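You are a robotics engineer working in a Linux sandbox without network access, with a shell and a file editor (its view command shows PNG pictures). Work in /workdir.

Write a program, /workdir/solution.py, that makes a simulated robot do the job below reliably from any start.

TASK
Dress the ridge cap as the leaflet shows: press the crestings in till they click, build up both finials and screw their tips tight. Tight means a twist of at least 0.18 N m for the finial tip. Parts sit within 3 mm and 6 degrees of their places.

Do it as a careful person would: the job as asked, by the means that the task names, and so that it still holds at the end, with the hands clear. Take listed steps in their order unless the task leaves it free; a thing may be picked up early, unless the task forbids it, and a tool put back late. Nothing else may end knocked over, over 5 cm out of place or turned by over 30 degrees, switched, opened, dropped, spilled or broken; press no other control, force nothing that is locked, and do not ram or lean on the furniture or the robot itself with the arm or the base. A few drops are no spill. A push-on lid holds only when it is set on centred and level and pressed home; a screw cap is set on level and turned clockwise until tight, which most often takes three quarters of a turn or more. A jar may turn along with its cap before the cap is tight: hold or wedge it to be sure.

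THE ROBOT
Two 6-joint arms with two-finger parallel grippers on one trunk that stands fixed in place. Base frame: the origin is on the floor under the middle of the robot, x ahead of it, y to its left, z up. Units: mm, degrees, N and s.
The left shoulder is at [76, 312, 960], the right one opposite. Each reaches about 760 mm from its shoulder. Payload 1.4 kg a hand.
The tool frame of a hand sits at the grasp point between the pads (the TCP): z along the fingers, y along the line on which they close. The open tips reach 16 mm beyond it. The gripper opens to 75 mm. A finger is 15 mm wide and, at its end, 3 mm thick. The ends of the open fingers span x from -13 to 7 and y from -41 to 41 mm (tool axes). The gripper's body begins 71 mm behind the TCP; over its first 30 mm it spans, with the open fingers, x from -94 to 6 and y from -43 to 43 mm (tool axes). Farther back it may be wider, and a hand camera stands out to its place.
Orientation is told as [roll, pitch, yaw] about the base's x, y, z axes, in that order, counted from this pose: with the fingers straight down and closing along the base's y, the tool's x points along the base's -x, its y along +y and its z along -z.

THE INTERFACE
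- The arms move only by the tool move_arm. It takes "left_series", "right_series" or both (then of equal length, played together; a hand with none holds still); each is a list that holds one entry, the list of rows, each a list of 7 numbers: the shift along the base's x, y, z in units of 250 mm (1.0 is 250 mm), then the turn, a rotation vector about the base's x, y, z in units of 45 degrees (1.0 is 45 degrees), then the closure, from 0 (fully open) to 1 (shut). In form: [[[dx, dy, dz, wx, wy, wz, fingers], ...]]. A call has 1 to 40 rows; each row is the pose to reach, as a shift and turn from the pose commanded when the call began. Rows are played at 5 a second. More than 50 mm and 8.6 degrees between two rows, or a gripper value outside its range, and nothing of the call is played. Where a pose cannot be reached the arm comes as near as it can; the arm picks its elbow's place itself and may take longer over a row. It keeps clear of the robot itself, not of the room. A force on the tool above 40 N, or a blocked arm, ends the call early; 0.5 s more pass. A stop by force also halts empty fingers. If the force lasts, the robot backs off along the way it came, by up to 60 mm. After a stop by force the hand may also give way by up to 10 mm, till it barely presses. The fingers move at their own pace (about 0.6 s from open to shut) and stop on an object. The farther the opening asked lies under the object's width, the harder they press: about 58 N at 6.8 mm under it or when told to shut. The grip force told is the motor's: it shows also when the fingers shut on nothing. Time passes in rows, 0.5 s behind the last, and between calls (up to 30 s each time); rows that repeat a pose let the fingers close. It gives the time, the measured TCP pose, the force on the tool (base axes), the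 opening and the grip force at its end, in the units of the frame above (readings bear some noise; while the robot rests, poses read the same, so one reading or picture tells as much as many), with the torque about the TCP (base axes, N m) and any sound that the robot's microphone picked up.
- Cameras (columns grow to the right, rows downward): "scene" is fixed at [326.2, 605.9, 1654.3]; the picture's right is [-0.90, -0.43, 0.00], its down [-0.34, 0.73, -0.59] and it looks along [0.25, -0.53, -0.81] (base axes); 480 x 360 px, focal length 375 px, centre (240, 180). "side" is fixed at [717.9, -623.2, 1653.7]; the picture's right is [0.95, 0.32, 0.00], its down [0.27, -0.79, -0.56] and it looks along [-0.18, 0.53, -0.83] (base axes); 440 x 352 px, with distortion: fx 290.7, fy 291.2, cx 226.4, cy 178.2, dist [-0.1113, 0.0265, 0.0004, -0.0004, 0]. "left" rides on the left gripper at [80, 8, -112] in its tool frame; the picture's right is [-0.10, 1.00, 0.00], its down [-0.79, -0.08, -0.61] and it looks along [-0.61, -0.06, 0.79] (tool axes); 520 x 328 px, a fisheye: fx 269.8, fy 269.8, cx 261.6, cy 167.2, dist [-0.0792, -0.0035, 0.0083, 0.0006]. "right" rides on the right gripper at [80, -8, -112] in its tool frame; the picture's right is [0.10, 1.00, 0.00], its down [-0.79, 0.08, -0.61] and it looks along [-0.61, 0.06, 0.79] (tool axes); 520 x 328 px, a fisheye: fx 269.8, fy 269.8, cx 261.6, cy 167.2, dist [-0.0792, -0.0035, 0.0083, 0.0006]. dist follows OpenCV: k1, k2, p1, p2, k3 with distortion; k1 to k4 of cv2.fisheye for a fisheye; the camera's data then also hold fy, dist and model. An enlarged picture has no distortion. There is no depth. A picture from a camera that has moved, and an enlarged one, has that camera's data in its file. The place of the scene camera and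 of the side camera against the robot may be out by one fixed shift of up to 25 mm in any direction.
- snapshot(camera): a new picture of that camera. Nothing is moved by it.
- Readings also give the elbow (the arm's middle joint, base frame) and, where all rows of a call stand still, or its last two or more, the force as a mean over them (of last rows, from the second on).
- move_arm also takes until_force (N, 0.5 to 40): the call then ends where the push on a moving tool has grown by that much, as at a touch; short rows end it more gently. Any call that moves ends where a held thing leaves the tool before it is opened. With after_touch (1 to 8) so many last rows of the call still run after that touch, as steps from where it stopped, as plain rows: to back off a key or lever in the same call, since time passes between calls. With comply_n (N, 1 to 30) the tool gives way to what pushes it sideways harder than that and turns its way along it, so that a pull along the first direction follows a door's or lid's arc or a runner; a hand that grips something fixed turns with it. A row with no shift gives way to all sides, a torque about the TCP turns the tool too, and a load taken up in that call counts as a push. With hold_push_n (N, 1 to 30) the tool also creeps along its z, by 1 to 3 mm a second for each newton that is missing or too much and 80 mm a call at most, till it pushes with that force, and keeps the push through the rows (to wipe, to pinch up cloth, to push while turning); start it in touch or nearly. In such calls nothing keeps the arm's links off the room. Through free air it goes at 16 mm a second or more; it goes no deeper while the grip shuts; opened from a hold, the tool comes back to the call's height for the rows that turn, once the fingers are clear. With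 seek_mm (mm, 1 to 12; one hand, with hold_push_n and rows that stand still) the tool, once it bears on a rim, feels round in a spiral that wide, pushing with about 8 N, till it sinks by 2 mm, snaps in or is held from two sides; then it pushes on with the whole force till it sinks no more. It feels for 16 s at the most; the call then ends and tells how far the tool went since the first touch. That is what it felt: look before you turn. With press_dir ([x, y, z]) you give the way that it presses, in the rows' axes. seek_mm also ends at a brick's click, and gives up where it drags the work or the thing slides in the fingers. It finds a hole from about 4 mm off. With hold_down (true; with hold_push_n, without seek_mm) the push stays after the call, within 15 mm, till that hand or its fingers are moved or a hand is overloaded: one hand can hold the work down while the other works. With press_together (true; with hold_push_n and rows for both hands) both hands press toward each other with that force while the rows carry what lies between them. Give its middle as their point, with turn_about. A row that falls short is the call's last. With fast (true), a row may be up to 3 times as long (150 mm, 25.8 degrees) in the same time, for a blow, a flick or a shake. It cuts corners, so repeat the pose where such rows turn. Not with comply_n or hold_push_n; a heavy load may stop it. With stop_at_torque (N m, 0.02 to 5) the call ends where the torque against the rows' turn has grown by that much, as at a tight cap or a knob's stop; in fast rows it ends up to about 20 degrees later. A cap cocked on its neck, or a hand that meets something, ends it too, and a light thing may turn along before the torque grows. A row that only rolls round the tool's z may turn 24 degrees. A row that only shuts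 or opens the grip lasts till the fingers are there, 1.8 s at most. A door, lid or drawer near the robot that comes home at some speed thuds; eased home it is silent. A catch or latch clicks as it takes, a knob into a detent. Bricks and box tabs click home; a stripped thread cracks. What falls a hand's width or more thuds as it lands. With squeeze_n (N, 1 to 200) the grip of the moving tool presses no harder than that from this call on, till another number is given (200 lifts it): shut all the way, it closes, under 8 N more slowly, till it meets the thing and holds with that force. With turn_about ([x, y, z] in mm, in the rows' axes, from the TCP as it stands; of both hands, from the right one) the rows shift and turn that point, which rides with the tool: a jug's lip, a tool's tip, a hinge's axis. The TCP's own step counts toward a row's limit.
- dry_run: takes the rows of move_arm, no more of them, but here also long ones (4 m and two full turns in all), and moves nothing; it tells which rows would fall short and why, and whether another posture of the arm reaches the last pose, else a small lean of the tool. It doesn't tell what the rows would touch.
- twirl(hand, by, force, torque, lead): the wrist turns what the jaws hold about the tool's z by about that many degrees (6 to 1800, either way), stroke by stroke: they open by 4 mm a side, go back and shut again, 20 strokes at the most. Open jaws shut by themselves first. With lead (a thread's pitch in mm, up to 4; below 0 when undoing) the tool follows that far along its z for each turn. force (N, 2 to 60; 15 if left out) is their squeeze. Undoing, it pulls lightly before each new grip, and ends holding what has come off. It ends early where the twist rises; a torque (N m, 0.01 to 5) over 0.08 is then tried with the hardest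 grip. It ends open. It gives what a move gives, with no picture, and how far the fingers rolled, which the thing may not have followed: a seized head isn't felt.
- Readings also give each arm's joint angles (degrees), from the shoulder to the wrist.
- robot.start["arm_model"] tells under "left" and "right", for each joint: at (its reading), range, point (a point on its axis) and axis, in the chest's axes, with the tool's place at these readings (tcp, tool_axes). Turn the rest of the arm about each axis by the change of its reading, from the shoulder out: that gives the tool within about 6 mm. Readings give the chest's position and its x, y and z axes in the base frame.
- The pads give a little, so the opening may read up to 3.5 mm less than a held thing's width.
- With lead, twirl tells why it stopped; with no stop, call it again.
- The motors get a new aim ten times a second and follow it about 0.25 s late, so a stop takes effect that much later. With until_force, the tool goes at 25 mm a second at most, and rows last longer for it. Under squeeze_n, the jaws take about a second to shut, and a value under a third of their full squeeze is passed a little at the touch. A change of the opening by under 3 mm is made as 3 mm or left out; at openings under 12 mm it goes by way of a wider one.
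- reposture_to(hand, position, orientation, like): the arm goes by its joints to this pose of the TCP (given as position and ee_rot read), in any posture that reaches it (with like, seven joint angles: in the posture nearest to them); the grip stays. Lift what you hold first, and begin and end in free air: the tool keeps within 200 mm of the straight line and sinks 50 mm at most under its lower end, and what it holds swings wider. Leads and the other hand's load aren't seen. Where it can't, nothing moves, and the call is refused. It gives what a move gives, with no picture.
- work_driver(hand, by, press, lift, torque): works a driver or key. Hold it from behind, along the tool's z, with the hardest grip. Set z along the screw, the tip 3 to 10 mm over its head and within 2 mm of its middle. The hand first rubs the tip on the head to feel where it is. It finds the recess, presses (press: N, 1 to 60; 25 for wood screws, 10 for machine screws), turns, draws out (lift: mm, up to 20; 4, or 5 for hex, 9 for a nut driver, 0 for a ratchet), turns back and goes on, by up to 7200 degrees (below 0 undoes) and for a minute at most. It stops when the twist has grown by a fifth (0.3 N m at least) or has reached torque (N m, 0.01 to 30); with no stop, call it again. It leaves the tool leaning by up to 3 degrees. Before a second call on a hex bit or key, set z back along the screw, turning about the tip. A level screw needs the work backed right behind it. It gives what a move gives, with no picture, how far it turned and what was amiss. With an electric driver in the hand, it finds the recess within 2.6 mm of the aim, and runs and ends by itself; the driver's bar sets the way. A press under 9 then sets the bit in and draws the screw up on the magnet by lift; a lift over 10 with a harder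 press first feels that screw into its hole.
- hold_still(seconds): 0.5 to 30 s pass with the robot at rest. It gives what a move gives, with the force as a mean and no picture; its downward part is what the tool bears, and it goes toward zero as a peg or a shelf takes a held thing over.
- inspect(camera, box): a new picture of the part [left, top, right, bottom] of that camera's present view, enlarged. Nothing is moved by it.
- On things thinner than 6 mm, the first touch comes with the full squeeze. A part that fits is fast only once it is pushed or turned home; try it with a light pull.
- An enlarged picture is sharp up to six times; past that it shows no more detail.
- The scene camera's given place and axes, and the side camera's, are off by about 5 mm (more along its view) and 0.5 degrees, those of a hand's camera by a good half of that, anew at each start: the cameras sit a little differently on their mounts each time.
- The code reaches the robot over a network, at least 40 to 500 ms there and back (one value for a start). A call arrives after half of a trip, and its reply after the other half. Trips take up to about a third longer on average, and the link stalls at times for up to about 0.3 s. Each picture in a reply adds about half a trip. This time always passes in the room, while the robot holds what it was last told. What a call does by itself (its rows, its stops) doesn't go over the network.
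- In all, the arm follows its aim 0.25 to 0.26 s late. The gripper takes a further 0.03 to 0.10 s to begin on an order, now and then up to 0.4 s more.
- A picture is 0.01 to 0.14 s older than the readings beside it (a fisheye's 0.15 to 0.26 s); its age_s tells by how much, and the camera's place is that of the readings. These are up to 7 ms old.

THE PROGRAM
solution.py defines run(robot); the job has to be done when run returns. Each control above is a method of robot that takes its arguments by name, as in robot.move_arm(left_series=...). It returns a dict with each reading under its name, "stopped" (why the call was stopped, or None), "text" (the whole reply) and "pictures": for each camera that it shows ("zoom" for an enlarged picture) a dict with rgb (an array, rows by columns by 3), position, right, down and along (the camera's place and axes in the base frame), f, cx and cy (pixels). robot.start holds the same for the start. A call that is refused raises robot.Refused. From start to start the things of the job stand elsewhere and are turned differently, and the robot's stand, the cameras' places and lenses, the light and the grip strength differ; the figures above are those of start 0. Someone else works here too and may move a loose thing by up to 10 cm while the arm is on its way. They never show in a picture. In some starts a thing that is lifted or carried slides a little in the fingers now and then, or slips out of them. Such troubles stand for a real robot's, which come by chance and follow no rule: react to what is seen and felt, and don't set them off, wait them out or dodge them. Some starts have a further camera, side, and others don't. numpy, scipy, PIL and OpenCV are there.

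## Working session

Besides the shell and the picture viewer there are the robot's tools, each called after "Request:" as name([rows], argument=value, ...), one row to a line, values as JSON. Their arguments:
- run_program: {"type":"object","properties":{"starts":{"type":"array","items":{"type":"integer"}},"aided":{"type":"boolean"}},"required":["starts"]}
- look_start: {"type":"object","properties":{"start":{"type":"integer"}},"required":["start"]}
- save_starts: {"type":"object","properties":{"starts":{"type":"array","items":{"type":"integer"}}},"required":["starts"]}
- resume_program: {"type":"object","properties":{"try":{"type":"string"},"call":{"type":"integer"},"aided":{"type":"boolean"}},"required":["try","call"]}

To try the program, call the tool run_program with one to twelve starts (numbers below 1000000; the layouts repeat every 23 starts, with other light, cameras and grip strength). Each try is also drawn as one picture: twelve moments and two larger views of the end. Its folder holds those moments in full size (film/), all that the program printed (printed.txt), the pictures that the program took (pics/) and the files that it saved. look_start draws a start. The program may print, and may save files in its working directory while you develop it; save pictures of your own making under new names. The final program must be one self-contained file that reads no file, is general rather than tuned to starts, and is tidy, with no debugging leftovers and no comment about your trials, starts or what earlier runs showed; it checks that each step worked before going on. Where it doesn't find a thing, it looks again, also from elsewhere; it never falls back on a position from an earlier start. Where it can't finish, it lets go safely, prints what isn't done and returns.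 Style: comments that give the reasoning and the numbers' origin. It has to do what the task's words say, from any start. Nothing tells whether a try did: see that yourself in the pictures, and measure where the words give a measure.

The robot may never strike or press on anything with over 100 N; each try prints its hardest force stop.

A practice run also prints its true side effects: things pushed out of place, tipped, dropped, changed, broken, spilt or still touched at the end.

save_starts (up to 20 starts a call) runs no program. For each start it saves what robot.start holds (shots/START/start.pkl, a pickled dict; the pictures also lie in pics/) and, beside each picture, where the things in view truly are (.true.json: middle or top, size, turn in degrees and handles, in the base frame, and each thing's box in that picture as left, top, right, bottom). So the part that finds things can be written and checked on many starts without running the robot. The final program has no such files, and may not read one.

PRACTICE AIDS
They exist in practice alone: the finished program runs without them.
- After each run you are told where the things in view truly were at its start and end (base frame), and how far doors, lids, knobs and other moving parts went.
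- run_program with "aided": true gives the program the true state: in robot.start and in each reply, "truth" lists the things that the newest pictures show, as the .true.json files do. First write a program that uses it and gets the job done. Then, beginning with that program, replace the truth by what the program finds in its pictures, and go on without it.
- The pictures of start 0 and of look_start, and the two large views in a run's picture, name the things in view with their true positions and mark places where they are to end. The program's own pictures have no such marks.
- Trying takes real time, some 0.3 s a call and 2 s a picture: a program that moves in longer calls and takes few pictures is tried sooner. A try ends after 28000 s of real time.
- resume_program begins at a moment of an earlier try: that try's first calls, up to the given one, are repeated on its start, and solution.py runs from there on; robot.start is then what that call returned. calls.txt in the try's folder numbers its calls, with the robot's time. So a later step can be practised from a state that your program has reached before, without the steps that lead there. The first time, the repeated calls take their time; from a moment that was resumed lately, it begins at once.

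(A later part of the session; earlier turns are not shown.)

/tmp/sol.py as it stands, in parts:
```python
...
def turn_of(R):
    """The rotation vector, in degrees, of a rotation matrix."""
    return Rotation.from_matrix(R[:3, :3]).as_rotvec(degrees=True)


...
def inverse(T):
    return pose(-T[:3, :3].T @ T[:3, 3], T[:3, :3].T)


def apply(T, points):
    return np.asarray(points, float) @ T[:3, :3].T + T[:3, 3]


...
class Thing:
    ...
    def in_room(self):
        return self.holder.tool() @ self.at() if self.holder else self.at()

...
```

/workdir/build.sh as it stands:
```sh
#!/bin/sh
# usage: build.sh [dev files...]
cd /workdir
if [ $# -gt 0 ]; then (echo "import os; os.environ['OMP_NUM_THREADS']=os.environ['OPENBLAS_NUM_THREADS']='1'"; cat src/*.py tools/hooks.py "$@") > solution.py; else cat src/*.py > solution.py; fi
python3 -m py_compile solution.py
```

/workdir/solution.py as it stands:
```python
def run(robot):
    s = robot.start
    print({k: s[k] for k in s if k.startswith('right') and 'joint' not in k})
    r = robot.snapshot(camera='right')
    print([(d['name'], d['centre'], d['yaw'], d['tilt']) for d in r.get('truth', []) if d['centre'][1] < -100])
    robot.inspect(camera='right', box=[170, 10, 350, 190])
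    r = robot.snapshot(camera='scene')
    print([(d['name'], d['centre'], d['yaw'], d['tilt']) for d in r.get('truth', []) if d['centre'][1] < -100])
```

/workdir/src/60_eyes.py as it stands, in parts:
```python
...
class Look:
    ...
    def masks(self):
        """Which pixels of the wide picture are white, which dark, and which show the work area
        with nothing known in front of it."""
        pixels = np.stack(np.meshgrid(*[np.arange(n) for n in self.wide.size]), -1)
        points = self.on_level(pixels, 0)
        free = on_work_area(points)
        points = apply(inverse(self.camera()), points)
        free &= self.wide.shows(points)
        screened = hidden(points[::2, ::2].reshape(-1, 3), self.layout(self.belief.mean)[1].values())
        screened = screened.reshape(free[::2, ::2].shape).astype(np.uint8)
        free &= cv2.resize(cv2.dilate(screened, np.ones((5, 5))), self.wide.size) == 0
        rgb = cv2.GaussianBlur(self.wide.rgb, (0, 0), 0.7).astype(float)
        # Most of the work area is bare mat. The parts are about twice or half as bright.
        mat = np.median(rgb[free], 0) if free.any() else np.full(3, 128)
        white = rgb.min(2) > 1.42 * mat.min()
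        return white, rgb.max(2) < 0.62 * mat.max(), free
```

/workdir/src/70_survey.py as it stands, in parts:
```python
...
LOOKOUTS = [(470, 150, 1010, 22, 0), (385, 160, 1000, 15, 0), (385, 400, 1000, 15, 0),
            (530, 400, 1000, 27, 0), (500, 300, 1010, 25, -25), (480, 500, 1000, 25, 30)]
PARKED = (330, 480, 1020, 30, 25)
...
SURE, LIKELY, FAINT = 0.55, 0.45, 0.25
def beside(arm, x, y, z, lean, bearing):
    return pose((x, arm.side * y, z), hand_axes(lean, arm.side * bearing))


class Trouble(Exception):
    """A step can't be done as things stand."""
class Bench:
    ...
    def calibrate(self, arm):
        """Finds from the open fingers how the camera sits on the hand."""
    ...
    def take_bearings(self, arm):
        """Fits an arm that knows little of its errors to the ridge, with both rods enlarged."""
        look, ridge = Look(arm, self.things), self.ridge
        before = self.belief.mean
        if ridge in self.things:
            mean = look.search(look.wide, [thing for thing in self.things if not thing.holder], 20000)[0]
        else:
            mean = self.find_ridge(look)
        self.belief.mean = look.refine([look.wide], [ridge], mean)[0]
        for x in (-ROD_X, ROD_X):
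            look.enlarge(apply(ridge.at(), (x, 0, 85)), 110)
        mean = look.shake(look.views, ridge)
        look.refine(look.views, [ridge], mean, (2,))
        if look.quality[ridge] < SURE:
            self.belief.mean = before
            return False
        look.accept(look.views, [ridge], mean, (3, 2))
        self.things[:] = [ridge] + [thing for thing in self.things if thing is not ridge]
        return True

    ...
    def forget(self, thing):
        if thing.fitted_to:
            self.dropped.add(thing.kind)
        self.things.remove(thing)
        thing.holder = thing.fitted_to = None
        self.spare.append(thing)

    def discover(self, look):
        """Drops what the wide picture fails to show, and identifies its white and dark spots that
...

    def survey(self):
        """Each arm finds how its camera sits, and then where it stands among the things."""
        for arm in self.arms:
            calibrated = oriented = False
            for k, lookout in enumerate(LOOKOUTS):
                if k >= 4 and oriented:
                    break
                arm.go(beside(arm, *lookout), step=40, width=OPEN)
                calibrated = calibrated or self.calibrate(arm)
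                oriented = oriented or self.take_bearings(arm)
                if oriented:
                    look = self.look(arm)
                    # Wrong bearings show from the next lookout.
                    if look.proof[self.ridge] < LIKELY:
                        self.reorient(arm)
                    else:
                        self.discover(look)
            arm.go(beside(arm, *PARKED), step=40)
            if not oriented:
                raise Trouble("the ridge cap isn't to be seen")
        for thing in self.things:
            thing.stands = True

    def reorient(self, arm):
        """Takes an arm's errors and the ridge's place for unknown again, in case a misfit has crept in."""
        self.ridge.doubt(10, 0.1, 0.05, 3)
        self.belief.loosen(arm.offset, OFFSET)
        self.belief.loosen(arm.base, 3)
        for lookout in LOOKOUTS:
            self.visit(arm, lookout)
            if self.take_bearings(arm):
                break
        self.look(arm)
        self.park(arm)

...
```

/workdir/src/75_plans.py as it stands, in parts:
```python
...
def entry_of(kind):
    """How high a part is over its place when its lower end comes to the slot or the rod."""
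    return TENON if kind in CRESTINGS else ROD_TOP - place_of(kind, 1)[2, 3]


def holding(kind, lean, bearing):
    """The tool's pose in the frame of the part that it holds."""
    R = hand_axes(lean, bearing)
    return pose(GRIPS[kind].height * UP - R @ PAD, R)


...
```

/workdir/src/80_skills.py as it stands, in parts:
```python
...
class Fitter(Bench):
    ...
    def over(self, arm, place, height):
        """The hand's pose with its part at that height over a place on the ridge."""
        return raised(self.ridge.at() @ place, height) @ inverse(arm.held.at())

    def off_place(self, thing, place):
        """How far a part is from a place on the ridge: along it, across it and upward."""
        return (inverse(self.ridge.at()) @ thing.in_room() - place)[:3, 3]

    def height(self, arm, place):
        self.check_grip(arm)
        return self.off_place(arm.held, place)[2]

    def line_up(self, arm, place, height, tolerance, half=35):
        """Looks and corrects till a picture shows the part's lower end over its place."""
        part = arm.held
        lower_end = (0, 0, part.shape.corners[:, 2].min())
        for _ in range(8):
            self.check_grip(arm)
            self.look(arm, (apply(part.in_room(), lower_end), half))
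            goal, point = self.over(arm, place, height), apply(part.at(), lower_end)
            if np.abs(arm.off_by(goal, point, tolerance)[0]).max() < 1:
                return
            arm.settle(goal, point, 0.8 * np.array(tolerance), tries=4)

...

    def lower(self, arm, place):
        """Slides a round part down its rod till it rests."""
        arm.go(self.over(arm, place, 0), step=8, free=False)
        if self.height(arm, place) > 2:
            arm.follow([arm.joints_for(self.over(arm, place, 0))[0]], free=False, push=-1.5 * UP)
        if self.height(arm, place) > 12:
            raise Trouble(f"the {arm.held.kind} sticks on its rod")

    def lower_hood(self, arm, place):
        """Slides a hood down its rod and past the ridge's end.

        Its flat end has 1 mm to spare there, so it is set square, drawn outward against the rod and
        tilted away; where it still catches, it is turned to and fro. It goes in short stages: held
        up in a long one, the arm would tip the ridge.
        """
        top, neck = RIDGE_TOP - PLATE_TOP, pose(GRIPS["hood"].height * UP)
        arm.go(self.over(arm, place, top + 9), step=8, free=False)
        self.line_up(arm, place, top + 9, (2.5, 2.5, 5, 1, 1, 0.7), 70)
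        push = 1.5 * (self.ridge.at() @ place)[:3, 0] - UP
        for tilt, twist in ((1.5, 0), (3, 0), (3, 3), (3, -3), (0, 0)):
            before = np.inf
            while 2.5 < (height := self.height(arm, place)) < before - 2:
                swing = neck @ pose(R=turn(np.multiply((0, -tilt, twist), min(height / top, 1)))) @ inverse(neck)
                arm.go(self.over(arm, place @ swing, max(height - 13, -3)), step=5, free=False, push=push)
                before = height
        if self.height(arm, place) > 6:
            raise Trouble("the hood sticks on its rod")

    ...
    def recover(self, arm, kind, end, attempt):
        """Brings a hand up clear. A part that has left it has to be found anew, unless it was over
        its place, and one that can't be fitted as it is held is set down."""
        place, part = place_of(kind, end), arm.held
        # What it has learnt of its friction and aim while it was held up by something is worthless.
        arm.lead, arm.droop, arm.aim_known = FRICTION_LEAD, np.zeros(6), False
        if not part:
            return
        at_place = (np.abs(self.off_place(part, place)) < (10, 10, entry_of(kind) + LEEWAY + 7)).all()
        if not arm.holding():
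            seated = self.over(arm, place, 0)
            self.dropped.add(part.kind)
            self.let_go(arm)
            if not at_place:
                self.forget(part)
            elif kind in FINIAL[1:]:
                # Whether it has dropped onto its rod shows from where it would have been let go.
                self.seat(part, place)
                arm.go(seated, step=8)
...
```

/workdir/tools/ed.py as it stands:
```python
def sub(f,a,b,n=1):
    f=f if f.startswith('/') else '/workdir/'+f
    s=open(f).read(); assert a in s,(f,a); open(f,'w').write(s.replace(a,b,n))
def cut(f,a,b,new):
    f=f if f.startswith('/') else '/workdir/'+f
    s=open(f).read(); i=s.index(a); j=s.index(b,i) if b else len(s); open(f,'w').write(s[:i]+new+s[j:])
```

```bash
cd /workdir; sed -n 14,40p src/70_survey.py; cat src/40_belief.py src/65_room.py src/90_job.py src/00_head.py; cat tools/x1.py; cat tools/ed.py
```

```text
def beside(arm, x, y, z, lean, bearing):
    return pose((x, arm.side * y, z), hand_axes(lean, arm.side * bearing))


class Trouble(Exception):
    """A step can't be done as things stand."""


class Bench:
    """The arms, and the things on the table as far as they have been found."""

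    def __init__(self, robot):
        self.belief, self.mishaps = Belief(), (Trouble, robot.Refused, np.linalg.LinAlgError)
        self.arms = [Arm(robot, name, self.belief) for name in ("left", "right")]
        self.arms[0].other, self.arms[1].other = self.arms[::-1]
        self.ridge = Thing(self.belief)
        self.spare = [Thing(self.belief) for _ in range(2 * len(HEIGHT) + 1)]
        self.things, self.emptied, self.dropped = [], [], set()

    def cloud(self, *left_out):
        """Points on all that the hands have to keep clear of."""
        racks = [self.ridge.at() @ T for T in self.emptied]
        racks += [thing.at() for thing in self.things if thing.loose and thing.kind in CRESTINGS and not thing.flat]
        return np.vstack([apply(self.ridge.at(), CLOUDS["cleats"])] + [apply(T, CLOUDS["rack"]) for T in racks]
                         + [apply(thing.at(), CLOUDS[thing.kind]) for thing in self.things
                            if not thing.holder and thing not in left_out])


# ---------------------------------------------------------------- what is believed

class Belief:
    """One Gaussian over all that is known only roughly: the arms' errors and the things' poses.

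    Every picture ties the arm that took it to the things in it, so each sharpens the other.
    """

    def __init__(self):
        self.mean, self.cov = np.zeros(0), np.zeros((0, 0))

    def add(self, sigma, mean=0.0):
        slot = np.arange(len(sigma)) + len(self.mean)
        self.mean, self.cov = np.pad(self.mean, (0, len(slot))), np.pad(self.cov, (0, len(slot)))
        self.reset(slot, sigma, mean)
        return slot

    def reset(self, slot, sigma, mean=0.0):
        self.mean[slot] = mean
        self.cov[slot], self.cov[:, slot] = 0, 0
        self.loosen(slot, sigma)

    def loosen(self, slot, sigma):
        self.cov[slot, slot] += np.square(sigma)

    def fade(self, slot, sigma, kept):
        """Lets errors that wander within sigma keep only that share of their value."""
        self.mean[slot] *= kept
        self.cov[slot] *= np.reshape(kept, (-1, 1))
        self.cov[:, slot] *= kept
        self.loosen(slot, sigma * np.sqrt(1 - np.square(kept)))


class Thing:
    """A part or the ridge. Its pose is kept in the room's frame, or in that of the hand that holds
    it, or in that of the ridge once it is fitted to it."""

    def __init__(self, belief):
        self.belief, self.slot = belief, belief.add(np.ones(6))
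        self.kind, self.guess, self.holder, self.fitted_to = None, np.eye(4), None, None
        self.credit = 0.0        # the share of its outline that was last proved; 1 once it is fitted
        self.stands = False      # whether it is known to stand upright

    @property
    def shape(self):
        return (LIFTED if self.holder or self.flat else SHAPES)[self.kind]

    @property
    def flat(self):
        """Whether it is a cresting that lies on its face."""
        return self.kind in CRESTINGS and self.loose and self.guess[2, 2] < 0.7

    @property
    def loose(self):
        return not self.holder and not self.fitted_to and self.kind != "ridge"

    def put(self, T, shift, rise, tilt, yaw, holder=None, fitted_to=None):
        """Starts afresh from that pose, with these doubts (mm and degrees)."""
        self.guess, self.holder, self.fitted_to = T, holder, fitted_to
        self.belief.reset(self.slot, 0.01)
        self.doubt(shift, rise, tilt, yaw)

    def doubt(self, shift, rise, tilt, yaw):
        """Adds doubts, by the room's axes unless it is held. A round part's spin never shows."""
        R = np.eye(3) if self.holder else self.guess[:3, :3]
        rates = np.kron(np.eye(2), R.T) * (shift, shift, rise, tilt, tilt, yaw)
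        rates[5] *= self.kind not in FINIAL[1:]
        self.belief.cov[np.ix_(self.slot, self.slot)] += rates @ rates.T

    def may_slide(self, shift, swing):
        """Allows for a slide between the pads and a swing about them; the jaws prevent the rest."""
        rates = twist_rates(inverse(self.guess) @ pose(PAD))
        rates *= (shift, 0.1 * shift, shift, 0.3 * swing, swing, 0.3 * swing)
        self.belief.cov[np.ix_(self.slot, self.slot)] += rates @ rates.T

    def at(self, mean=None):
        """The pose in the room or, while it is held, in the hand."""
        T = self.guess @ nudge((self.belief.mean if mean is None else mean)[self.slot])
        return self.fitted_to.at(mean) @ T if self.fitted_to else T

    def in_room(self):
        return self.holder.tool() @ self.at() if self.holder else self.at()

    def spot(self, margin=12):
        """Its middle in the room, and how far round that a picture of it should reach."""
        return apply(self.in_room(), self.shape.middle), self.shape.radius + margin

# ---------------------------------------------------------------- room to move

def planes_around(points):
    return np.unique(ConvexHull(points).equations.round(4), axis=0)


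def gap_to(planes, points):
    """How near the points come to a convex solid; below zero they reach into it."""
    return (points @ planes[:, :3].T + planes[:, 3]).max(1).min(initial=1000)


CLOUDS = {kind: shape.cloud() for kind, shape in SHAPES.items()}
CLOUDS["cleats"] = CLEATS.cloud(6)
# A cresting's share of its rack.
CLOUDS["rack"] = Shape([block((-40, 40, -18, 18, -RACK_TOP), (-40, 40, -18, 18, -1))]).cloud()

# The gripper's body as the robot's description gives it, the wider part behind it, and the stalk
# of the camera. The camera itself is taken for a ball; on the table it stops 16 to 19 mm up.
BODY = [np.array(list(product(*spans))) for spans in (
    ((-94, 6), (-43, 43), (-101, -71)), ((-94, 6), (-62, 62), (-240, -101)), ((0, 70), (-16, 16), (-122, -102)))]
BODY_PLANES = [planes_around(corners) for corners in BODY]
CAMERA_RADIUS = 19.0
LEEWAY = 28.0        # mm under a carried part: on a long move with a load the hand sags by up to 18
FINGER_PLANES = [planes_around(FINGERS[1].corners[4 * a:4 * b]) for a, b in ((0, 3), (2, 4), (3, 7))]


def bounds_of(shape):
    """The planes of an upright twelve-sided prism round a shape."""
    normals = np.array([turn((0, 0, a))[0] for a in range(0, 360, 30)] + [UP, -UP])
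    return np.c_[normals, -(shape.corners @ normals.T).max(0)]


BOUNDS = {kind: bounds_of(shape) for kind, shape in SHAPES.items()}


def gaps(arm, T, width, cloud):
    """How near the fingers, and the rest of the hand, come to a cloud of points.

    The table counts for the rest of the hand only, since the fingertips are set to it on purpose.
    """
    camera = arm.told_mount[:3, 3]
    points = apply(inverse(T), cloud[np.square(cloud - T[:3, 3]).sum(1) < 260 ** 2])
    folded = points[np.square(points).sum(1) < 130 ** 2]
    folded[:, 1] = np.abs(folded[:, 1]) - width / 2
    to_camera = min(np.linalg.norm(points - camera, axis=1).min(initial=1000), apply(T, camera)[2] - TABLE)
    return (min(gap_to(planes, folded) for planes in FINGER_PLANES),
            min(to_camera - CAMERA_RADIUS, *(gap_to(planes, points) for planes in BODY_PLANES)))


def drawn_in(arm, T):
    """The pose, moved toward the shoulder as far as it takes to keep the elbow bent."""
    inward = unit((arm.points[0] - T[:3, 3]) * (1, 1, 0))
    for shift in range(0, 200, 10):
        q, miss = arm.joints_for(pose(shift * inward) @ T)
        if miss < 1 and q[2] > 35:
            return pose(shift * inward) @ T
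    return T


def route(arm, goal, cloud):
    """Poses to the goal: up, across at the least height that is clear, and down."""
    start, margin = arm.tool(), LEEWAY - 3 if arm.held else 18
    for height in np.arange(min(start[2, 3], goal[2, 3]), 1080, 15):
        A, B = (T if T[2, 3] >= height else drawn_in(arm, raised(T, height - T[2, 3])) for T in (start, goal))
        n = 2 + int(max(np.linalg.norm(B[:3, 3] - A[:3, 3]), 3 * np.linalg.norm(turn_of(B @ inverse(A)))) / 15)
        if all(clear_by(arm, between(A, B, share), cloud) > margin for share in np.linspace(0, 1, n)[1:-1]):
            break
    return [A, B, goal]


def clear_by(arm, T, cloud):
    """The least gap round the hand and what it holds."""
    lowest = apply(T, FINGERS[1].corners)[:, 2].min()
    least = min(gaps(arm, T, arm.width if arm.held else OPEN, cloud))
    if arm.held:
        load = T @ arm.held.at()
        lowest = min(lowest, apply(load, arm.held.shape.corners)[:, 2].min())
        least = min(least, gap_to(BOUNDS[arm.held.kind], apply(inverse(load), cloud)))
    return min(least, lowest - TABLE)


def run(robot):
    fitter = Fitter(robot)
    to_do = list(product(CRESTINGS + FINIAL, (1, -1)))
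    try:
        fitter.survey()
        while to_do:
            fitter.fill(*to_do[0])
            to_do.pop(0)
        print("The ridge cap is dressed and both tips are tight.")
    except fitter.mishaps as mishap:
        fitter.withdraw()
        print(f"Stopped: {mishap}. Not fitted: {', '.join(kind for kind, _ in to_do)}.")
"""Dresses the ridge cap as its leaflet shows.

The order is the leaflet's: lilies, clovers and rings into the slots from the middle outward, then
on each rod hood, washer, pedestal, globe, collar and tip.

The motors' readings miss the true hand by more than the slots and bores allow. So the hand cameras
do the measuring: the outlines of the ridge, the parts and the fingers are fitted to the edges in
their pictures, and each fit corrects one joint estimate of the arms' errors and the things' poses.
Every grip, entry and seat is checked by a picture, the fingers' opening, a click or the twist.
"""

from collections import namedtuple
from contextlib import suppress
from itertools import combinations, product, takewhile

import cv2
import numpy as np
from scipy.spatial import ConvexHull
from scipy.spatial.transform import Rotation

def sub(f,a,b,n=1):
    f=f if f.startswith('/') else '/workdir/'+f
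    s=open(f).read(); assert a in s,(f,a); open(f,'w').write(s.replace(a,b,n))
def cut(f,a,b,new):
    f=f if f.startswith('/') else '/workdir/'+f
    s=open(f).read(); i=s.index(a); j=s.index(b,i) if b else len(s); open(f,'w').write(s[:i]+new+s[j:])
```

```bash
cd /workdir; cat src/50_arm.py
```

```text
# ---------------------------------------------------------------- an arm

JOINTS = [0, 1, 3, 4, 5, 6]      # the third of the seven readings belongs to no joint
OPEN = 75.0

# Measured on the arms: how many degrees the aim must lead a joint before friction lets it move,
# and how many N m each further degree puts on it.
FRICTION_LEAD = np.array([0.42, 1.6, 0.95, 1.1, 0.8, 0.8])
STIFFNESS = np.array([1.35, 1.35, 1.35, 0.18, 0.18, 0.18])
# How far a joint's reading may be off, in degrees: the hand is said to lie 2 to 6 degrees off.
OFFSET = np.array([1, 1, 1, 2.5, 2.5, 2.5])
# What is left of a joint's error, in degrees, once its offset, sag and play are accounted for.
WANDER = np.array([0.12, 0.12, 0.15, 0.2, 0.2, 0.2])
# How far a joint may come to rest off its goal, and how far it turns to take up its play.
JITTER = np.array([0.1, 0.25, 0.3, 0.35, 0.16, 0.14])
BACKLASH = 0.3
SWAY = np.full(3, 0.5)           # the same for the trunk, in mm


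class Arm:
    """Moves one arm by its joints, against their friction, and knows where the hand truly is.

    Joint angles are always those that the motors read. Poses are true ones in the room.
    """

    def __init__(self, robot, name, belief):
        self.robot, self.name, self.belief = robot, name, belief
        self.side = 1 if name == "left" else -1
        start = robot.start
        model = start["arm_model"][name]
        chest = pose(start["chest position"], np.transpose(start["chest axes"]))
        self.zero = np.array(model["at"])[JOINTS]
        self.limits = np.array(model["range"])[JOINTS].T
        self.points = apply(chest, model["point"])[JOINTS]
        self.axes = unit(np.array(model["axis"])[JOINTS] @ chest[:3, :3].T)
        tool_axes = Rotation.from_matrix(np.transpose(model["tool_axes"])).as_matrix()
        self.zero_pose = chest @ pose(model["tcp"], tool_axes)

        self.offset = belief.add(OFFSET)
        # Degrees per N m of weight, and degrees by which a link trails its motor.
        self.sag = belief.add([0.01, 0.1, 0.1, 0.3, 0.3, 0.01], [0, 0, 0, 0.4, 0.3, 0])
        self.play = belief.add([0.04, 0.03, 0.03, 0.06, 0.08, 0.08], [-0.1, 0, 0, -0.08, -0.15, -0.13])
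        self.wander = belief.add(WANDER)
        self.base = belief.add([2, 2, 6])                               # mm
        self.sway = belief.add(SWAY)
        self.mount = belief.add([3, 3, 3, 0.3, 0.3, 0.3])               # the camera on the hand

        self.q, self.way, self.sounds = self.zero, np.zeros(6), ""
        self.note(start)
        self.told_mount = inverse(self.told_pose(start)) @ View(start["pictures"][name]).told_pose
        self.aim, self.aim_known, self.other = self.q, False, None
        self.lead, self.droop = FRICTION_LEAD, np.zeros(6)
        self.closure, self.unseen = 0.0, np.zeros(6)
        self.held, self.gripped, self.taken_at = None, OPEN, None

    # ------------------------------------------------------------ kinematics

    def chain(self, q):
        """The tool's pose, and each joint's point and axis, of a faultless arm."""
        R, t = np.eye(3), np.zeros(3)
        points, axes = np.empty((6, 3)), np.empty((6, 3))
        for j in range(6):
            points[j], axes[j] = R @ self.points[j] + t, R @ self.axes[j]
            R = R @ turn(self.axes[j] * (q[j] - self.zero[j]))
            t = points[j] - R @ self.points[j]
        return pose(t, R) @ self.zero_pose, points, axes

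    def rates(self, q):
        """The tool's pose, and its shift (mm) and turn (degrees) per degree of each joint."""
        T, points, axes = self.chain(q)
        return T, np.vstack([np.radians(np.cross(axes, T[:3, 3] - points)).T, axes.T])

    def solve(self, goal, q):
        """The faultless arm's angles for a pose, from q on, and by how many mm they miss it."""
        weight = np.array([1, 1, 1, 3, 3, 3])      # a degree counts as 3 mm
        for _ in range(40):
            T, J = self.rates(q)
            miss = weight * np.r_[goal[:3, 3] - T[:3, 3], turn_of(goal @ inverse(T))]
            if np.linalg.norm(miss) < 0.02:
                break
            J = J * weight[:, None]
            step = np.linalg.solve(J.T @ J + 0.003 * np.eye(6), J.T @ miss)
            q, before = np.clip(q + step * min(1, 20 / np.abs(step).max()), *self.limits), q
            if np.abs(q - before).max() < 0.001:
                break
        return q, np.linalg.norm(miss)

    def weight_torques(self, q):
        """Roughly what the arm's own weight puts on each joint, in N m."""
        T, points, axes = self.chain(q)
        places, newtons = np.vstack([points[2:], apply(T, (-40, 0, -90))]), [12, 9, 4, 4, 7]
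        return np.array([sum(w * np.cross(p - points[j], -UP) @ axes[j] for w, p in
                             list(zip(newtons, places))[max(j - 1, 0):]) for j in range(6)]) / 1000

    def errors(self, torques, mean):
        return (mean[self.offset] + mean[self.sag] * torques + mean[self.play] * self.way
                + mean[self.wander])

    def true_chain(self, q, mean, torques=None):
        torques = self.weight_torques(q) if torques is None else torques
        T, points, axes = self.chain(q + self.errors(torques, mean))
        shift = mean[self.base] + mean[self.sway]
        return pose(shift) @ T, points + shift, axes

    def tool(self, q=None):
        """Where the hand truly is, or would be at these readings."""
        return self.true_chain(self.q if q is None else q, self.belief.mean)[0]

    def joints_for(self, goal, near=None):
        """The readings at which the hand truly has that pose, and how far they miss it."""
        mean = self.belief.mean
        true, miss = self.solve(pose(-mean[self.base] - mean[self.sway]) @ goal,
                                self.q if near is None else near)
        return true - self.errors(self.weight_torques(true - mean[self.offset]), mean), miss

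    def beyond_reach(self, T):
        """A quick test that spares solving for most of the poses that are too far away."""
        wrist = self.points[5] + self.axes[5] * (self.axes[5] @ (self.points[4] - self.points[5]))
        links = np.linalg.norm(np.diff([*self.points[1:4], wrist], axis=0), axis=1).sum()
        return np.linalg.norm(apply(T @ inverse(self.zero_pose), wrist) - self.points[1]) > links + 20

    def room_in_joints(self, q):
        """Degrees to the nearest joint limit."""
        return min((q - self.limits[0]).min(), (self.limits[1] - q).min())

    # ------------------------------------------------------------ readings

    def told_pose(self, reply):
        R = Rotation.from_euler("xyz", reply[self.name + "_ee_rot"], degrees=True).as_matrix()
        return pose(reply[self.name + "_position"], R @ hand_axes(0, 0))

    def note(self, reply):
        self.reply = reply
        self.width = reply[self.name + "_grip_width"]
        self.twist = reply[self.name + "_ft_torque"][2]
        self.sounds += reply.get("heard", "")
        self.note_pose(self.told_pose(reply), np.array(reply[self.name + "_joint angles"])[JOINTS])

    def holding(self):
        """Whether the shut fingers still have their part between them, and not just its rod."""
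        return self.width > self.gripped / 3

    def note_pose(self, told, near):
        # The pose is told in finer steps than the angles are, so they are taken from it.
        self.q = self.solve(told, near)[0]

    # ------------------------------------------------------------ moving

    def send(self, aims, closures, **options):
        """Plays joint aims, with rows put in where a step is longer than a row may be."""
        if not self.aim_known:
            self.sync()
        aims = np.clip(aims, self.limits[0] + 0.5, self.limits[1] - 0.5)
        poses, grips = [self.chain(self.aim)[0]], [self.closure]
        stride = 3 if options.get("fast") else 1
        for aim, closure in zip(aims, closures):
            A, B = poses[-1], self.chain(aim)[0]
            n = 1 + int(max(np.linalg.norm(B[:3, 3] - A[:3, 3]) / 48,
                            np.linalg.norm(turn_of(B @ inverse(A))) / 8.3) / stride)
            poses += [between(A, B, k / n) for k in range(1, n + 1)]
            grips += [closure] * n
        before = self.q
        for first in range(0, len(poses) - 1, 40):
            A = poses[first]
            rows = [[*(B[:3, 3] - A[:3, 3]) / 250, *turn_of(B @ inverse(A)) / 45, grip]
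                    for B, grip in list(zip(poses, grips))[first + 1:first + 41]]
            reply = self.robot.move_arm(**{self.name + "_series": [np.array(rows).tolist()]}, **options)
            self.note(reply)
            done = not reply["stopped"] and not any("out of reach" in key for key in reply)
            if not done:
                break
        self.aim, self.closure = aims[-1], closures[-1]
        self.unseen += np.abs(self.q - before)
        if not done:
            # The robot then aims both arms at poses that it measured at some untold moment.
            self.aim, self.aim_known, self.other.aim_known = self.q, False, False
        return done

    def sync(self):
        """Makes the robot's aim known: rows only ever tell it how to change."""
        self.aim = self.q
        try:
            self.note(self.robot.reposture_to(
                hand=self.name, position=list(self.reply[self.name + "_position"]),
                orientation=list(self.reply[self.name + "_ee_rot"]),
                like=list(self.reply[self.name + "_joint angles"])))
            self.aim_known = True
        except self.robot.Refused:
            pass      # as at the very edge of its reach; the next move tries again

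    def follow(self, path, width=None, free=True, push=None, **options):
        """Takes the joints through a list of angles, each aim led on by what friction holds back.

        A joint that is to stand still gets no lead, so its friction holds it. With push the aims
        are set off by what the joints need to put that force on the tool. In free air the leads
        are learnt from where the joints come to rest.
        """
        before = at = self.q
        aims, way = [], np.zeros(6)
        for q in path:
            moves = np.abs(q - at) > 0.04
            way, at = np.where(moves, np.sign(q - at), way), np.where(moves, q, at)
            aims.append(q + self.droop + way * self.lead)
            if push is not None:
                aims[-1] = aims[-1] + self.yield_under(push, q)
        closure = self.closure if width is None else 1 - np.clip(width / OPEN, 0, 1)
        done = self.send(aims + aims[-1:], [closure] * (len(aims) + 1), **options)
        for step in np.diff([before, *(path if len(path) > 1 else [self.q])], axis=0):
            self.way = np.clip(self.way + 2 * step / BACKLASH, -1, 1)
        if done and free:
            short = np.clip(way * (path[-1] - self.q), -1, 1)
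            # A joint that didn't move at all may need much more than it fell short by.
            short += 0.2 * FRICTION_LEAD * (way != 0) * (np.abs(self.q - before) < 0.06)
            self.droop = np.clip(self.droop + 0.2 * way * short, -FRICTION_LEAD, FRICTION_LEAD)
            self.lead = np.clip(self.lead + 0.3 * short, 0.6 * FRICTION_LEAD, 1.6 * FRICTION_LEAD)
            # Friction doesn't explain a miss of 4 degrees: with the elbow nearly straight, the robot
            # may cut its aim short without saying so.
            if np.abs(path[-1] - self.q).max() > 4:
                self.aim_known = False
        return done

    def rest(self):
        """Takes the lead off the aims, so that the joints stop creeping, and waits a little:
        a picture shows the room as it was a quarter of a second before."""
        if not self.aim_known or np.abs(self.aim - self.q - self.droop).max() > 0.3:
            self.send([self.q + self.droop] * 2, [self.closure] * 2)

    def off_by(self, goal, point, tolerance):
        """How a point of the hand misses its place at the goal, in shares of the tolerances
        (three shifts, three turns), and how each joint changes that."""
        T = self.tool()
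        J = self.rates(self.q)[1]
        J[:3] += np.radians(np.cross(J[3:].T, T[:3, :3] @ point)).T
        miss = np.r_[apply(goal, point) - apply(T, point), turn_of(goal @ inverse(T))]
        return miss / tolerance, J / np.reshape(tolerance, (6, 1))

    def settle(self, goal, point, tolerance, tries=10):
        """Nudges the joints till the readings put a point of the hand at its place.

        Every joint that is moved comes to rest a little off, so only those are moved that gain
        more than that. Returns the largest miss, as a share of its tolerance.
        """
        least = np.inf
        for _ in range(tries):
            miss, J = self.off_by(goal, point, tolerance)
            # A miss that grows that much means that the hand bears on something.
            if not 1 < np.abs(miss).max() < least + 8:
                break
            least = min(least, np.abs(miss).max())
            choices = []
            for joints in (list(c) for n in range(1, 7) for c in combinations(range(6), n)):
                step, A = np.zeros(6), J[:, joints]
                step[joints] = np.linalg.solve(A.T @ A + 0.05 * np.eye(len(joints)), A.T @ miss)
                risk = 0.2 * np.square(A * JITTER[joints]).sum() + 0.05 * step @ step
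                choices.append((np.square(miss - J @ step).sum() + risk, step))
            self.follow([self.q + min(choices, key=lambda choice: choice[0])[1]])
        return np.abs(self.off_by(goal, point, tolerance)[0]).max()

    def yield_under(self, force, q):
        """By how many degrees the joints' aims must lie ahead for the tool to put out that force."""
        return np.degrees(self.rates(q)[1][:3].T @ force) / 1000 / STIFFNESS

    def line(self, goals, step=25.0):
        """Joint angles along straight lines through the poses, at about step mm a row."""
        path, A = [self.q], self.tool()
        for B in goals:
            length = max(np.linalg.norm(B[:3, 3] - A[:3, 3]), 5 * np.linalg.norm(turn_of(B @ inverse(A))))
            n = 1 + int(length / step)
            for k in range(1, n + 1):
                path.append(self.joints_for(between(A, B, k / n), path[-1])[0])
            A = B
        return path[1:]

    def go(self, *goals, step=25.0, **options):
        return self.follow(self.line(goals, step), **options)

    def grip(self, width, **options):
        """Sets the fingers and waits for them, with the arm's aim as it is."""
        self.send([self.aim] * 2, [1 - np.clip(width / OPEN, 0, 1)] * 2, **options)
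```

```bash
cd /workdir; PYTHONPATH=tools python3 - <<'EOF'
from ed import *
sub('src/60_eyes.py','''        # Most of the work area is bare mat. The parts are about twice or half as bright.
        mat = np.median(rgb[free], 0) if free.any() else np.full(3, 128)
        white = rgb.min(2) > 1.42 * mat.min()
''','''        # Most of the work area is bare mat. The parts are about twice or half as bright, but in
        # glaring light the white ones get no brighter than 255.
        mat = np.median(rgb[free], 0) if free.any() else np.full(3, 128)
        white = rgb.min(2) > min(1.42 * mat.min(), (mat.min() + 255) / 2)
''')
sub('src/70_survey.py','''        if look.quality[ridge] < SURE:
            self.belief.mean = before
''','''        # The whole ridge has some 800 points in these pictures; a few of them fit almost anywhere.
        if look.quality[ridge] < SURE or look.seen[ridge] < 300:
            self.belief.mean = before
''')
cut('src/70_survey.py','    def survey(self):','    def reorient(self','''    def explore(self, arm):
        """Finds how an arm's camera sits, where the arm stands and what lies on its side. Tells
        whether it has found the ridge."""
        calibrated = oriented = False
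        for k, lookout in enumerate(LOOKOUTS):
            if k >= 4 and oriented:
                break
            arm.go(beside(arm, *lookout), step=40, width=OPEN)
            calibrated = calibrated or self.calibrate(arm)
            oriented = oriented or self.take_bearings(arm)
            if oriented:
                look = self.look(arm)
                # Wrong bearings show from the next lookout.
                if look.proof[self.ridge] < LIKELY:
                    self.reorient(arm)
                else:
                    self.discover(look)
        arm.go(beside(arm, *PARKED), step=40)
        return oriented

    def survey(self):
        """Explores with both arms. One that fails may have been misled by the other, so then all is
        forgotten and they swap turns."""
        prior = self.belief.mean.copy(), self.belief.cov.copy()
        for arms in (self.arms, self.arms[::-1]):
            if all(self.explore(arm) for arm in arms):
                for thing in self.things:
                    thing.stands = True
                return
            for thing in self.things[1:]:
                self.forget(thing)
            self.things.clear()
            self.belief.mean, self.belief.cov = prior
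        raise Trouble("the ridge cap isn't to be seen")

''')
cut('src/80_skills.py','    def lower(self, arm, place):','    def lower_hood(self','''    def lower(self, arm, place):
        """Slides a round part down its rod till it rests.

        It goes in short stages: held up in a long one, the arm would tip the ridge.
        """
        for force, near in ((0, 2), (1.5, 2), (3, 12)):
            before = np.inf
            while near < (height := self.height(arm, place)) < before - 2:
                arm.go(self.over(arm, place, max(height - 15, 0)), step=5, free=False, push=-force * UP)
                before = height
        # On its rod, the hand's readings put a part no more than 6 mm to the side.
        *aside, height = self.off_place(arm.held, place)
        if height > 12 or np.linalg.norm(aside) > 8:
            raise Trouble(f"the {arm.held.kind} sticks on its rod")

''')
sub('src/80_skills.py','''        """Slides a hood down its rod and past the ridge's end.

        Its flat end has 1 mm to spare there, so it is set square, drawn outward against the rod and
        tilted away; where it still catches, it is turned to and fro. It goes in short stages: held
        up in a long one, the arm would tip the ridge.
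''','''        """Slides a hood down its rod in the same way, and past the ridge's end.

        Its flat end has 1 mm to spare there, so it is set square, drawn outward against the rod and
        tilted away; where it still catches, it is turned to and fro.
''')
sub('src/80_skills.py','''            self.look(arm, (apply(part.in_room(), lower_end), half))
            goal, point''','''            self.look(arm, (apply(part.in_room(), lower_end), half))
            # A globe's outline shows that it has turned, but hardly how far.
            if part.kind == "globe" and np.linalg.norm(turn_of(inverse(part.guess) @ part.at())) > 6:
                raise Trouble("the globe has turned in the fingers")
            goal, point''')
sub('src/80_skills.py','''        at_place = (np.abs(self.off_place(part, place)) < (10, 10, entry_of(kind) + LEEWAY + 7)).all()
        if not arm.holding():
''','''        # A part that has stuck on its rod may have drawn the rod aside.
        aside = 25 if arm.holding() else 10
        at_place = (np.abs(self.off_place(part, place)) < (aside, aside, entry_of(kind) + LEEWAY + 7)).all()
        if not arm.holding():
''')
EOF
cat src/75_plans.py | sed -n 1,80p; cat tools/hooks.py | head -120
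```

```text
# ---------------------------------------------------------------- choosing how to hold a part

# How high on the part the pads' middle is set, how wide the part is there, and by how much the
# fingers open beyond that. The fingertips' corners lie about 9 mm below the pads' middle, and so
# just clear the table, the hood's slope, the lily's curls and the clover's lower leaves.
Grip = namedtuple("Grip", "height width spare")
GRIPS = dict(lily=Grip(59.5, 21.8, 12), clover=Grip(55, 22, 10), ring=Grip(26, 37, 12),
             hood=Grip(52, 33.6, 16), washer=Grip(9, 34.2, 16), pedestal=Grip(37, 27.4, 16),
             globe=Grip(23, 48.2, 14), collar=Grip(10.5, 34.2, 16), tip=Grip(12.5, 28.2, 16),
             knob=Grip(71.7, 9.4, 20),      # a tip by its top, where knob and taper both bear
             foot=Grip(10, 48.2, 16),       # a fallen pedestal where it is widest
             sole=Grip(5, 48, 12))          # and a fallen cresting
LETTING_GO = 5.0     # mm by which the fingers open to let a part go
SWINGING = 60.0      # mm that they stand open as they swing back round a tip, since the hand sways
AWKWARD = 3.5        # a plan that costs more than this is worth making room for
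RAKING = 45.0        # mm by which a hood that is too far to grip is drawn nearer

Plan = namedtuple("Plan", "cost arm part take put")


def place_of(kind, end):
    """Where the leaflet puts a part on the ridge, toward one end (1 or -1)."""
    if kind in CRESTINGS:
        return standing(end * (CRESTINGS.index(kind) + 0.5) * SLOT_PITCH, 0, RIDGE_TOP)
    below = FINIAL[:FINIAL.index(kind)]
    return standing(end * ROD_X, 0, PLATE_TOP + sum(HEIGHT[other] for other in below), 90 - 90 * end)


def entry_of(kind):
    """How high a part is over its place when its lower end comes to the slot or the rod."""
    return TENON if kind in CRESTINGS else ROD_TOP - place_of(kind, 1)[2, 3]


def holding(kind, lean, bearing):
    """The tool's pose in the frame of the part that it holds."""
    R = hand_axes(lean, bearing)
    return pose(GRIPS[kind].height * UP - R @ PAD, R)


def shortfall(value, least, ample):
    """0 for an ample value, rising to 1 at the least that will do, and endless below that."""
    return np.inf if value < least else (max(ample - value, 0) / (ample - least)) ** 2


def strain(arm, T):
    """How awkward a pose is. The elbow is straight at a reading of 14 degrees. Under 50 the arm
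    trembles as it moves, and under 29 it can't be set to a millimetre at all."""
    if arm.beyond_reach(T):
        return np.inf
    q, miss = arm.joints_for(T, arm.zero)
    if miss > 0.5:
        return np.inf
    return (shortfall(arm.room_in_joints(np.r_[q[:2], 90, q[3:]]), 3, 15) + 2 * shortfall(q[2], 29, 62)
            + 0.05 * ((q[4] - 90) / 30) ** 2)


def stance_cost(arm, tool, width, rise, cloud):
    """How awkward and cramped it is for the hand to stand there, that far open, and to rise."""
    cost = strain(arm, tool) + strain(arm, raised(tool, rise))
    if cost < np.inf:
        fingers, body = gaps(arm, tool, width, cloud)
        cost += shortfall(fingers, 0, 8) + 2 * shortfall(body, 3, 18)
    return cost


def plain_turn(A, B):
    """Whether two poses are within 130 degrees. Beyond that the wrist might go the wrong way round."""
    return np.trace(A[:3, :3] @ B[:3, :3].T) > -0.3


def outward(arm, T):
    """The bearing, in the frame of an upright part at T, that leads away from the shoulder."""
    return heading(T[:3, 3] - arm.points[0]) - heading(T[:3, 0])


def stances(arm, kind, T, lean, width, rise, cloud):
    """The cost of each bearing, in the part's frame, from which the hand can hold the part at T
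    and rise with it."""
    costs = {bearing: stance_cost(arm, T @ holding(kind, lean, bearing), width, rise, cloud)

# ---- development hooks
import pickle, time, os, traceback, copy
np.set_printoptions(precision=2, suppress=True, linewidth=200)
DEV = dict(n=0, t0=time.time(), truth=[], looks=[], moves=[], t=0)
_lf = open('log.txt', 'w')
def log(*a):
    print('[%d %.0fs]' % (DEV['n'], time.time() - DEV['t0']), *a, file=_lf, flush=True)
class Proxy:
    def __init__(s, r): s._r = r; s.start = r.start; s.Refused = r.Refused; DEV['truth0'] = r.start.get('truth')
    def __getattr__(s, name):
        f = getattr(s._r, name)
        def g(**k):
            r = f(**k); DEV['n'] += 1
            if r.get('truth'): DEV['truth'] = r['truth']
            for p in r.get('pictures', {}).values(): p['n'] = DEV['n']
            if name not in ('snapshot', 'inspect'):
                extra = {a: b for a, b in r.items() if not a.startswith(('left_', 'right_', 'chest', 'left joints', 'right joints')) and a not in ('t', 'text', 'stopped', 'pictures', 'truth', 'stops so far')}
                if extra: log('EXTRA', extra)
            return r
        return g
_vi = View.__init__
def _v(self, p): _vi(self, p); self.n = p.get('n', 0); self.pic = {k: v for k, v in p.items() if k != 'rgb'}
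View.__init__ = _v
def nm(t): return t.kind if isinstance(t, Thing) else 'f%d' % t
def overlay(look, view, targets, tag=''):
    im = view.rgb[..., ::-1].copy(); k = 2 if view.fisheye is not None else 1
    im = cv2.resize(im, None, fx=k, fy=k, interpolation=cv2.INTER_CUBIC)
    for v, t, o, _ in look.outlines([view], targets, look.belief.mean):
        off, st = view.edge_offsets(o.at, o.normals, o.sign, 3)
        for p, a, b in zip(o.at, off, st):
            cv2.circle(im, tuple(np.round(((p + .5) * k - .5) * 8).astype(int)), 8, (0, 200, 0) if abs(a) < 1.5 and b > 1 else (0, 0, 255), -1, cv2.LINE_AA, 3)
    cv2.imwrite('o%04d%s.jpg' % (view.n, tag), im)
_acc = Look.accept
def _a(self, views, targets, mean, *a, **k):
    arm = self.arm
    rec = dict(arm=arm.name, q=arm.q, way=arm.way, width=arm.width, mean0=self.belief.mean.copy(), mean1=mean.copy(), views=[(v.n, v.pic) for v in views],
               things=[(t.kind, t.slot, t.guess if not t.fitted_to else t.fitted_to.at() @ t.guess, t.holder and t.holder.name, t in targets) for t in self.things], told_mount=arm.told_mount, sig0=np.sqrt(np.diag(self.belief.cov)))
    before = arm.tool(); r = _acc(self, views, targets, mean, *a, **k); after = arm.tool()
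    rec.update(mean=self.belief.mean.copy(), tool=after, quality={nm(t): self.quality[t] for t in targets}); DEV['looks'].append(rec)
    log('  fit', arm.name[0], [v.n for v in views], 'd', after[:3, 3] - before[:3, 3], turn_of(after @ inverse(before)),
        ' '.join('%s:%.2f/%d' % (nm(t), self.quality[t], self.seen[t]) for t in targets if self.seen[t]))
    for v in views: overlay(self, v, targets)
    return r
Look.accept = _a
def truth_of(t, truth=None):
    T = t.at() if t.holder is None else t.holder.tool() @ t.at(); best = None
    for d in truth or DEV['truth']:
        if t.kind in d['name'].replace('cresting', ''):
            lo, hi = t.shape.corners.min(0), t.shape.corners.max(0)
            if t.kind in CRESTINGS: lo[2] = -TENON
            e = apply(T, (lo + hi) / 2) - d['centre']
            if best is None or np.linalg.norm(e) < np.linalg.norm(best[0]): best = e, d
    return best
def report(b, truth=None):
    for t in b.things:
        T = t.at(); r = truth_of(t, truth)
        log('   ', t.kind, T[:3, 3], 'yaw %.1f' % heading(T[:3, 0]), '' if r is None or np.linalg.norm(r[0]) > 60 else ('err', r[0], r[1]['yaw']))
    for a in b.arms:
        m = b.belief.mean; log(a.name, 'off', m[a.offset], 'sag', m[a.sag], 'play', m[a.play], 'base', m[a.base], 'mount', m[a.mount], 'lead', a.lead, a.droop)
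def dump(b=None):
    pickle.dump(DEV['looks'], open('looks.pkl', 'wb'))
def save(b, tag):
    rs = [a.robot for a in b.arms]; rp = [a.reply for a in b.arms]
    for a in b.arms: a.robot = None; a.reply = {k: v for k, v in a.reply.items() if k != 'pictures'}
    d = dict(belief=(b.belief.mean, b.belief.cov), emptied=b.emptied, n=DEV['n'],
             arms=[{k: v for k, v in vars(a).items() if k not in ('belief', 'robot', 'held', 'other')} for a in b.arms],
             things=[(t.slot[0], {k: v for k, v in vars(t).items() if k not in ('belief', 'holder', 'fitted_to')}, t.holder and t.holder.name or (t.fitted_to and 'ridge')) for t in b.things])
    pickle.dump(d, open('ck_%s.pkl' % tag, 'wb')); log('CHECKPOINT', tag, DEV['n'])
    for a, r, p in zip(b.arms, rs, rp): a.robot, a.reply = r, p
def restore(robot, d, start):
    keep = robot.start; robot.start = start; b = Fitter(robot); robot.start = keep
    b.belief.mean, b.belief.cov = d['belief']; b.emptied = d['emptied']; DEV['n'] = d['n']
    for a, v in zip(b.arms, d['arms']): vars(a).update(v)
    pool = {t.slot[0]: t for t in [b.ridge] + b.spare}
    for s, v, h in d['things']:
        t = pool.pop(s); vars(t).update(v); b.things.append(t)
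        if h == 'ridge': t.fitted_to = b.ridge
        if h == 'ridge': t.credit = 1.0
        for a in b.arms:
            if a.name == h: t.holder, a.held = a, t
    b.spare = list(pool.values())
    return b
def resume(robot, run, tag):
    d = pickle.load(open('/workdir/runs/%s/ck_%s.pkl' % (run, tag), 'rb'))
    st = pickle.load(open('/workdir/runs/%s/start.pkl' % run, 'rb')); pickle.dump(st, open('start.pkl', 'wb')); return restore(Proxy(robot), d, st)
def begin(robot):
    pickle.dump(dict(robot.start), open('start.pkl', 'wb')); return Bench(Proxy(robot))
def begin(robot):
    pickle.dump(dict(robot.start), open('start.pkl', 'wb')); return Fitter(Proxy(robot))
_set = Arm.settle
def _s(self, goal, point, tol, *a, **k):
    n = DEV['n']; m0 = self.off_by(goal, point, np.ones(6))[0]; r = _set(self, goal, point, tol, *a, **k)
    log('  settle', m0, '->', self.off_by(goal, point, np.ones(6))[0], 'tries', DEV['n'] - n, 'J3 %.0f' % self.q[2]); return r
Arm.settle = _s
def state(a, goal=None, tag=''):
    T = a.tool(); s = ''
    if a.held and goal is not None:
        E = inverse(goal) @ T @ a.held.at(); s = 'part %s %s' % (E[:3, 3], turn_of(E))
    log(tag, 'tool', T[:3, 3], s, 'F', a.reply[a.name + '_contact_force'], 'w', a.width, a.squeeze, 'lag', a.aim - a.q)
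def trace(cls, name, after=None, before=None):
    f = getattr(cls, name)
    def g(self, *a, **k):
        if before: before(self, *a, **k)
        r = f(self, *a, **k)
        if after: after(self, r, *a, **k)
        return r
    setattr(cls, name, g)
def tru(t):
    r = truth_of(t)
    return '' if r is None or np.linalg.norm(r[0]) > 40 else 'TRUE %s yaw %s tilt %s z %s err %s' % (r[1]['centre'], r[1]['yaw'], r[1].get('tilt'), r[1].get('foot_top_z'), r[0])
def pstate(b, arm, place, tag):
    E = inverse(b.ridge.at() @ place) @ arm.held.in_room()
    log(tag, arm.held.kind, 'off', E[:3, 3], turn_of(E), 'F', arm.reply[arm.name + '_contact_force'], 'w', arm.width, 'J3 %.0f' % arm.q[2], tru(arm.held))
trace(Fitter, 'take', lambda b, r, p, *a: log('TAKEN', p.part.kind, 'w', p.arm.width, 'in-hand off', (p.put @ p.part.at())[:3, 3], turn_of(p.put @ p.part.at()), tru(p.part)),
      lambda b, p, *a: log('PLAN', p.part.kind, p.arm.name, '%.2f' % p.cost, 'lean %.1f' % angle_between(p.take[:3, 2], -UP), p.part.at()[:3, 3], 'bearing %.0f' % heading((p.part.at() @ p.take)[:3, 2])))
trace(Fitter, 'set_down', lambda b, r, arm, *a, **k: log('SETDOWN', [(t.kind, t.at()[:2, 3].round(), tru(t)) for t in b.loose() if np.linalg.norm(t.at()[:2, 3] - arm.tool()[:2, 3]) < 75]))
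trace(Fitter, 'line_up', lambda b, r, arm, place, *a, **k: pstate(b, arm, place, 'LINED'))
for _n in ('enter', 'press', 'lower', 'lower_hood'): trace(Fitter, _n, lambda b, r, arm, place, _n=_n: pstate(b, arm, place, _n.upper()))
def _fitted(b, r, kind, end, *a, **k):
```

```bash
cd /workdir; ./build.sh; python3 -m pyflakes solution.py 2>&1 | head; awk 'length>120' solution.py | head; cp solution.py /tmp/final_v4.py; ./build.sh tools/x1.py
```

```text
python3.13: No module named pyflakes
```

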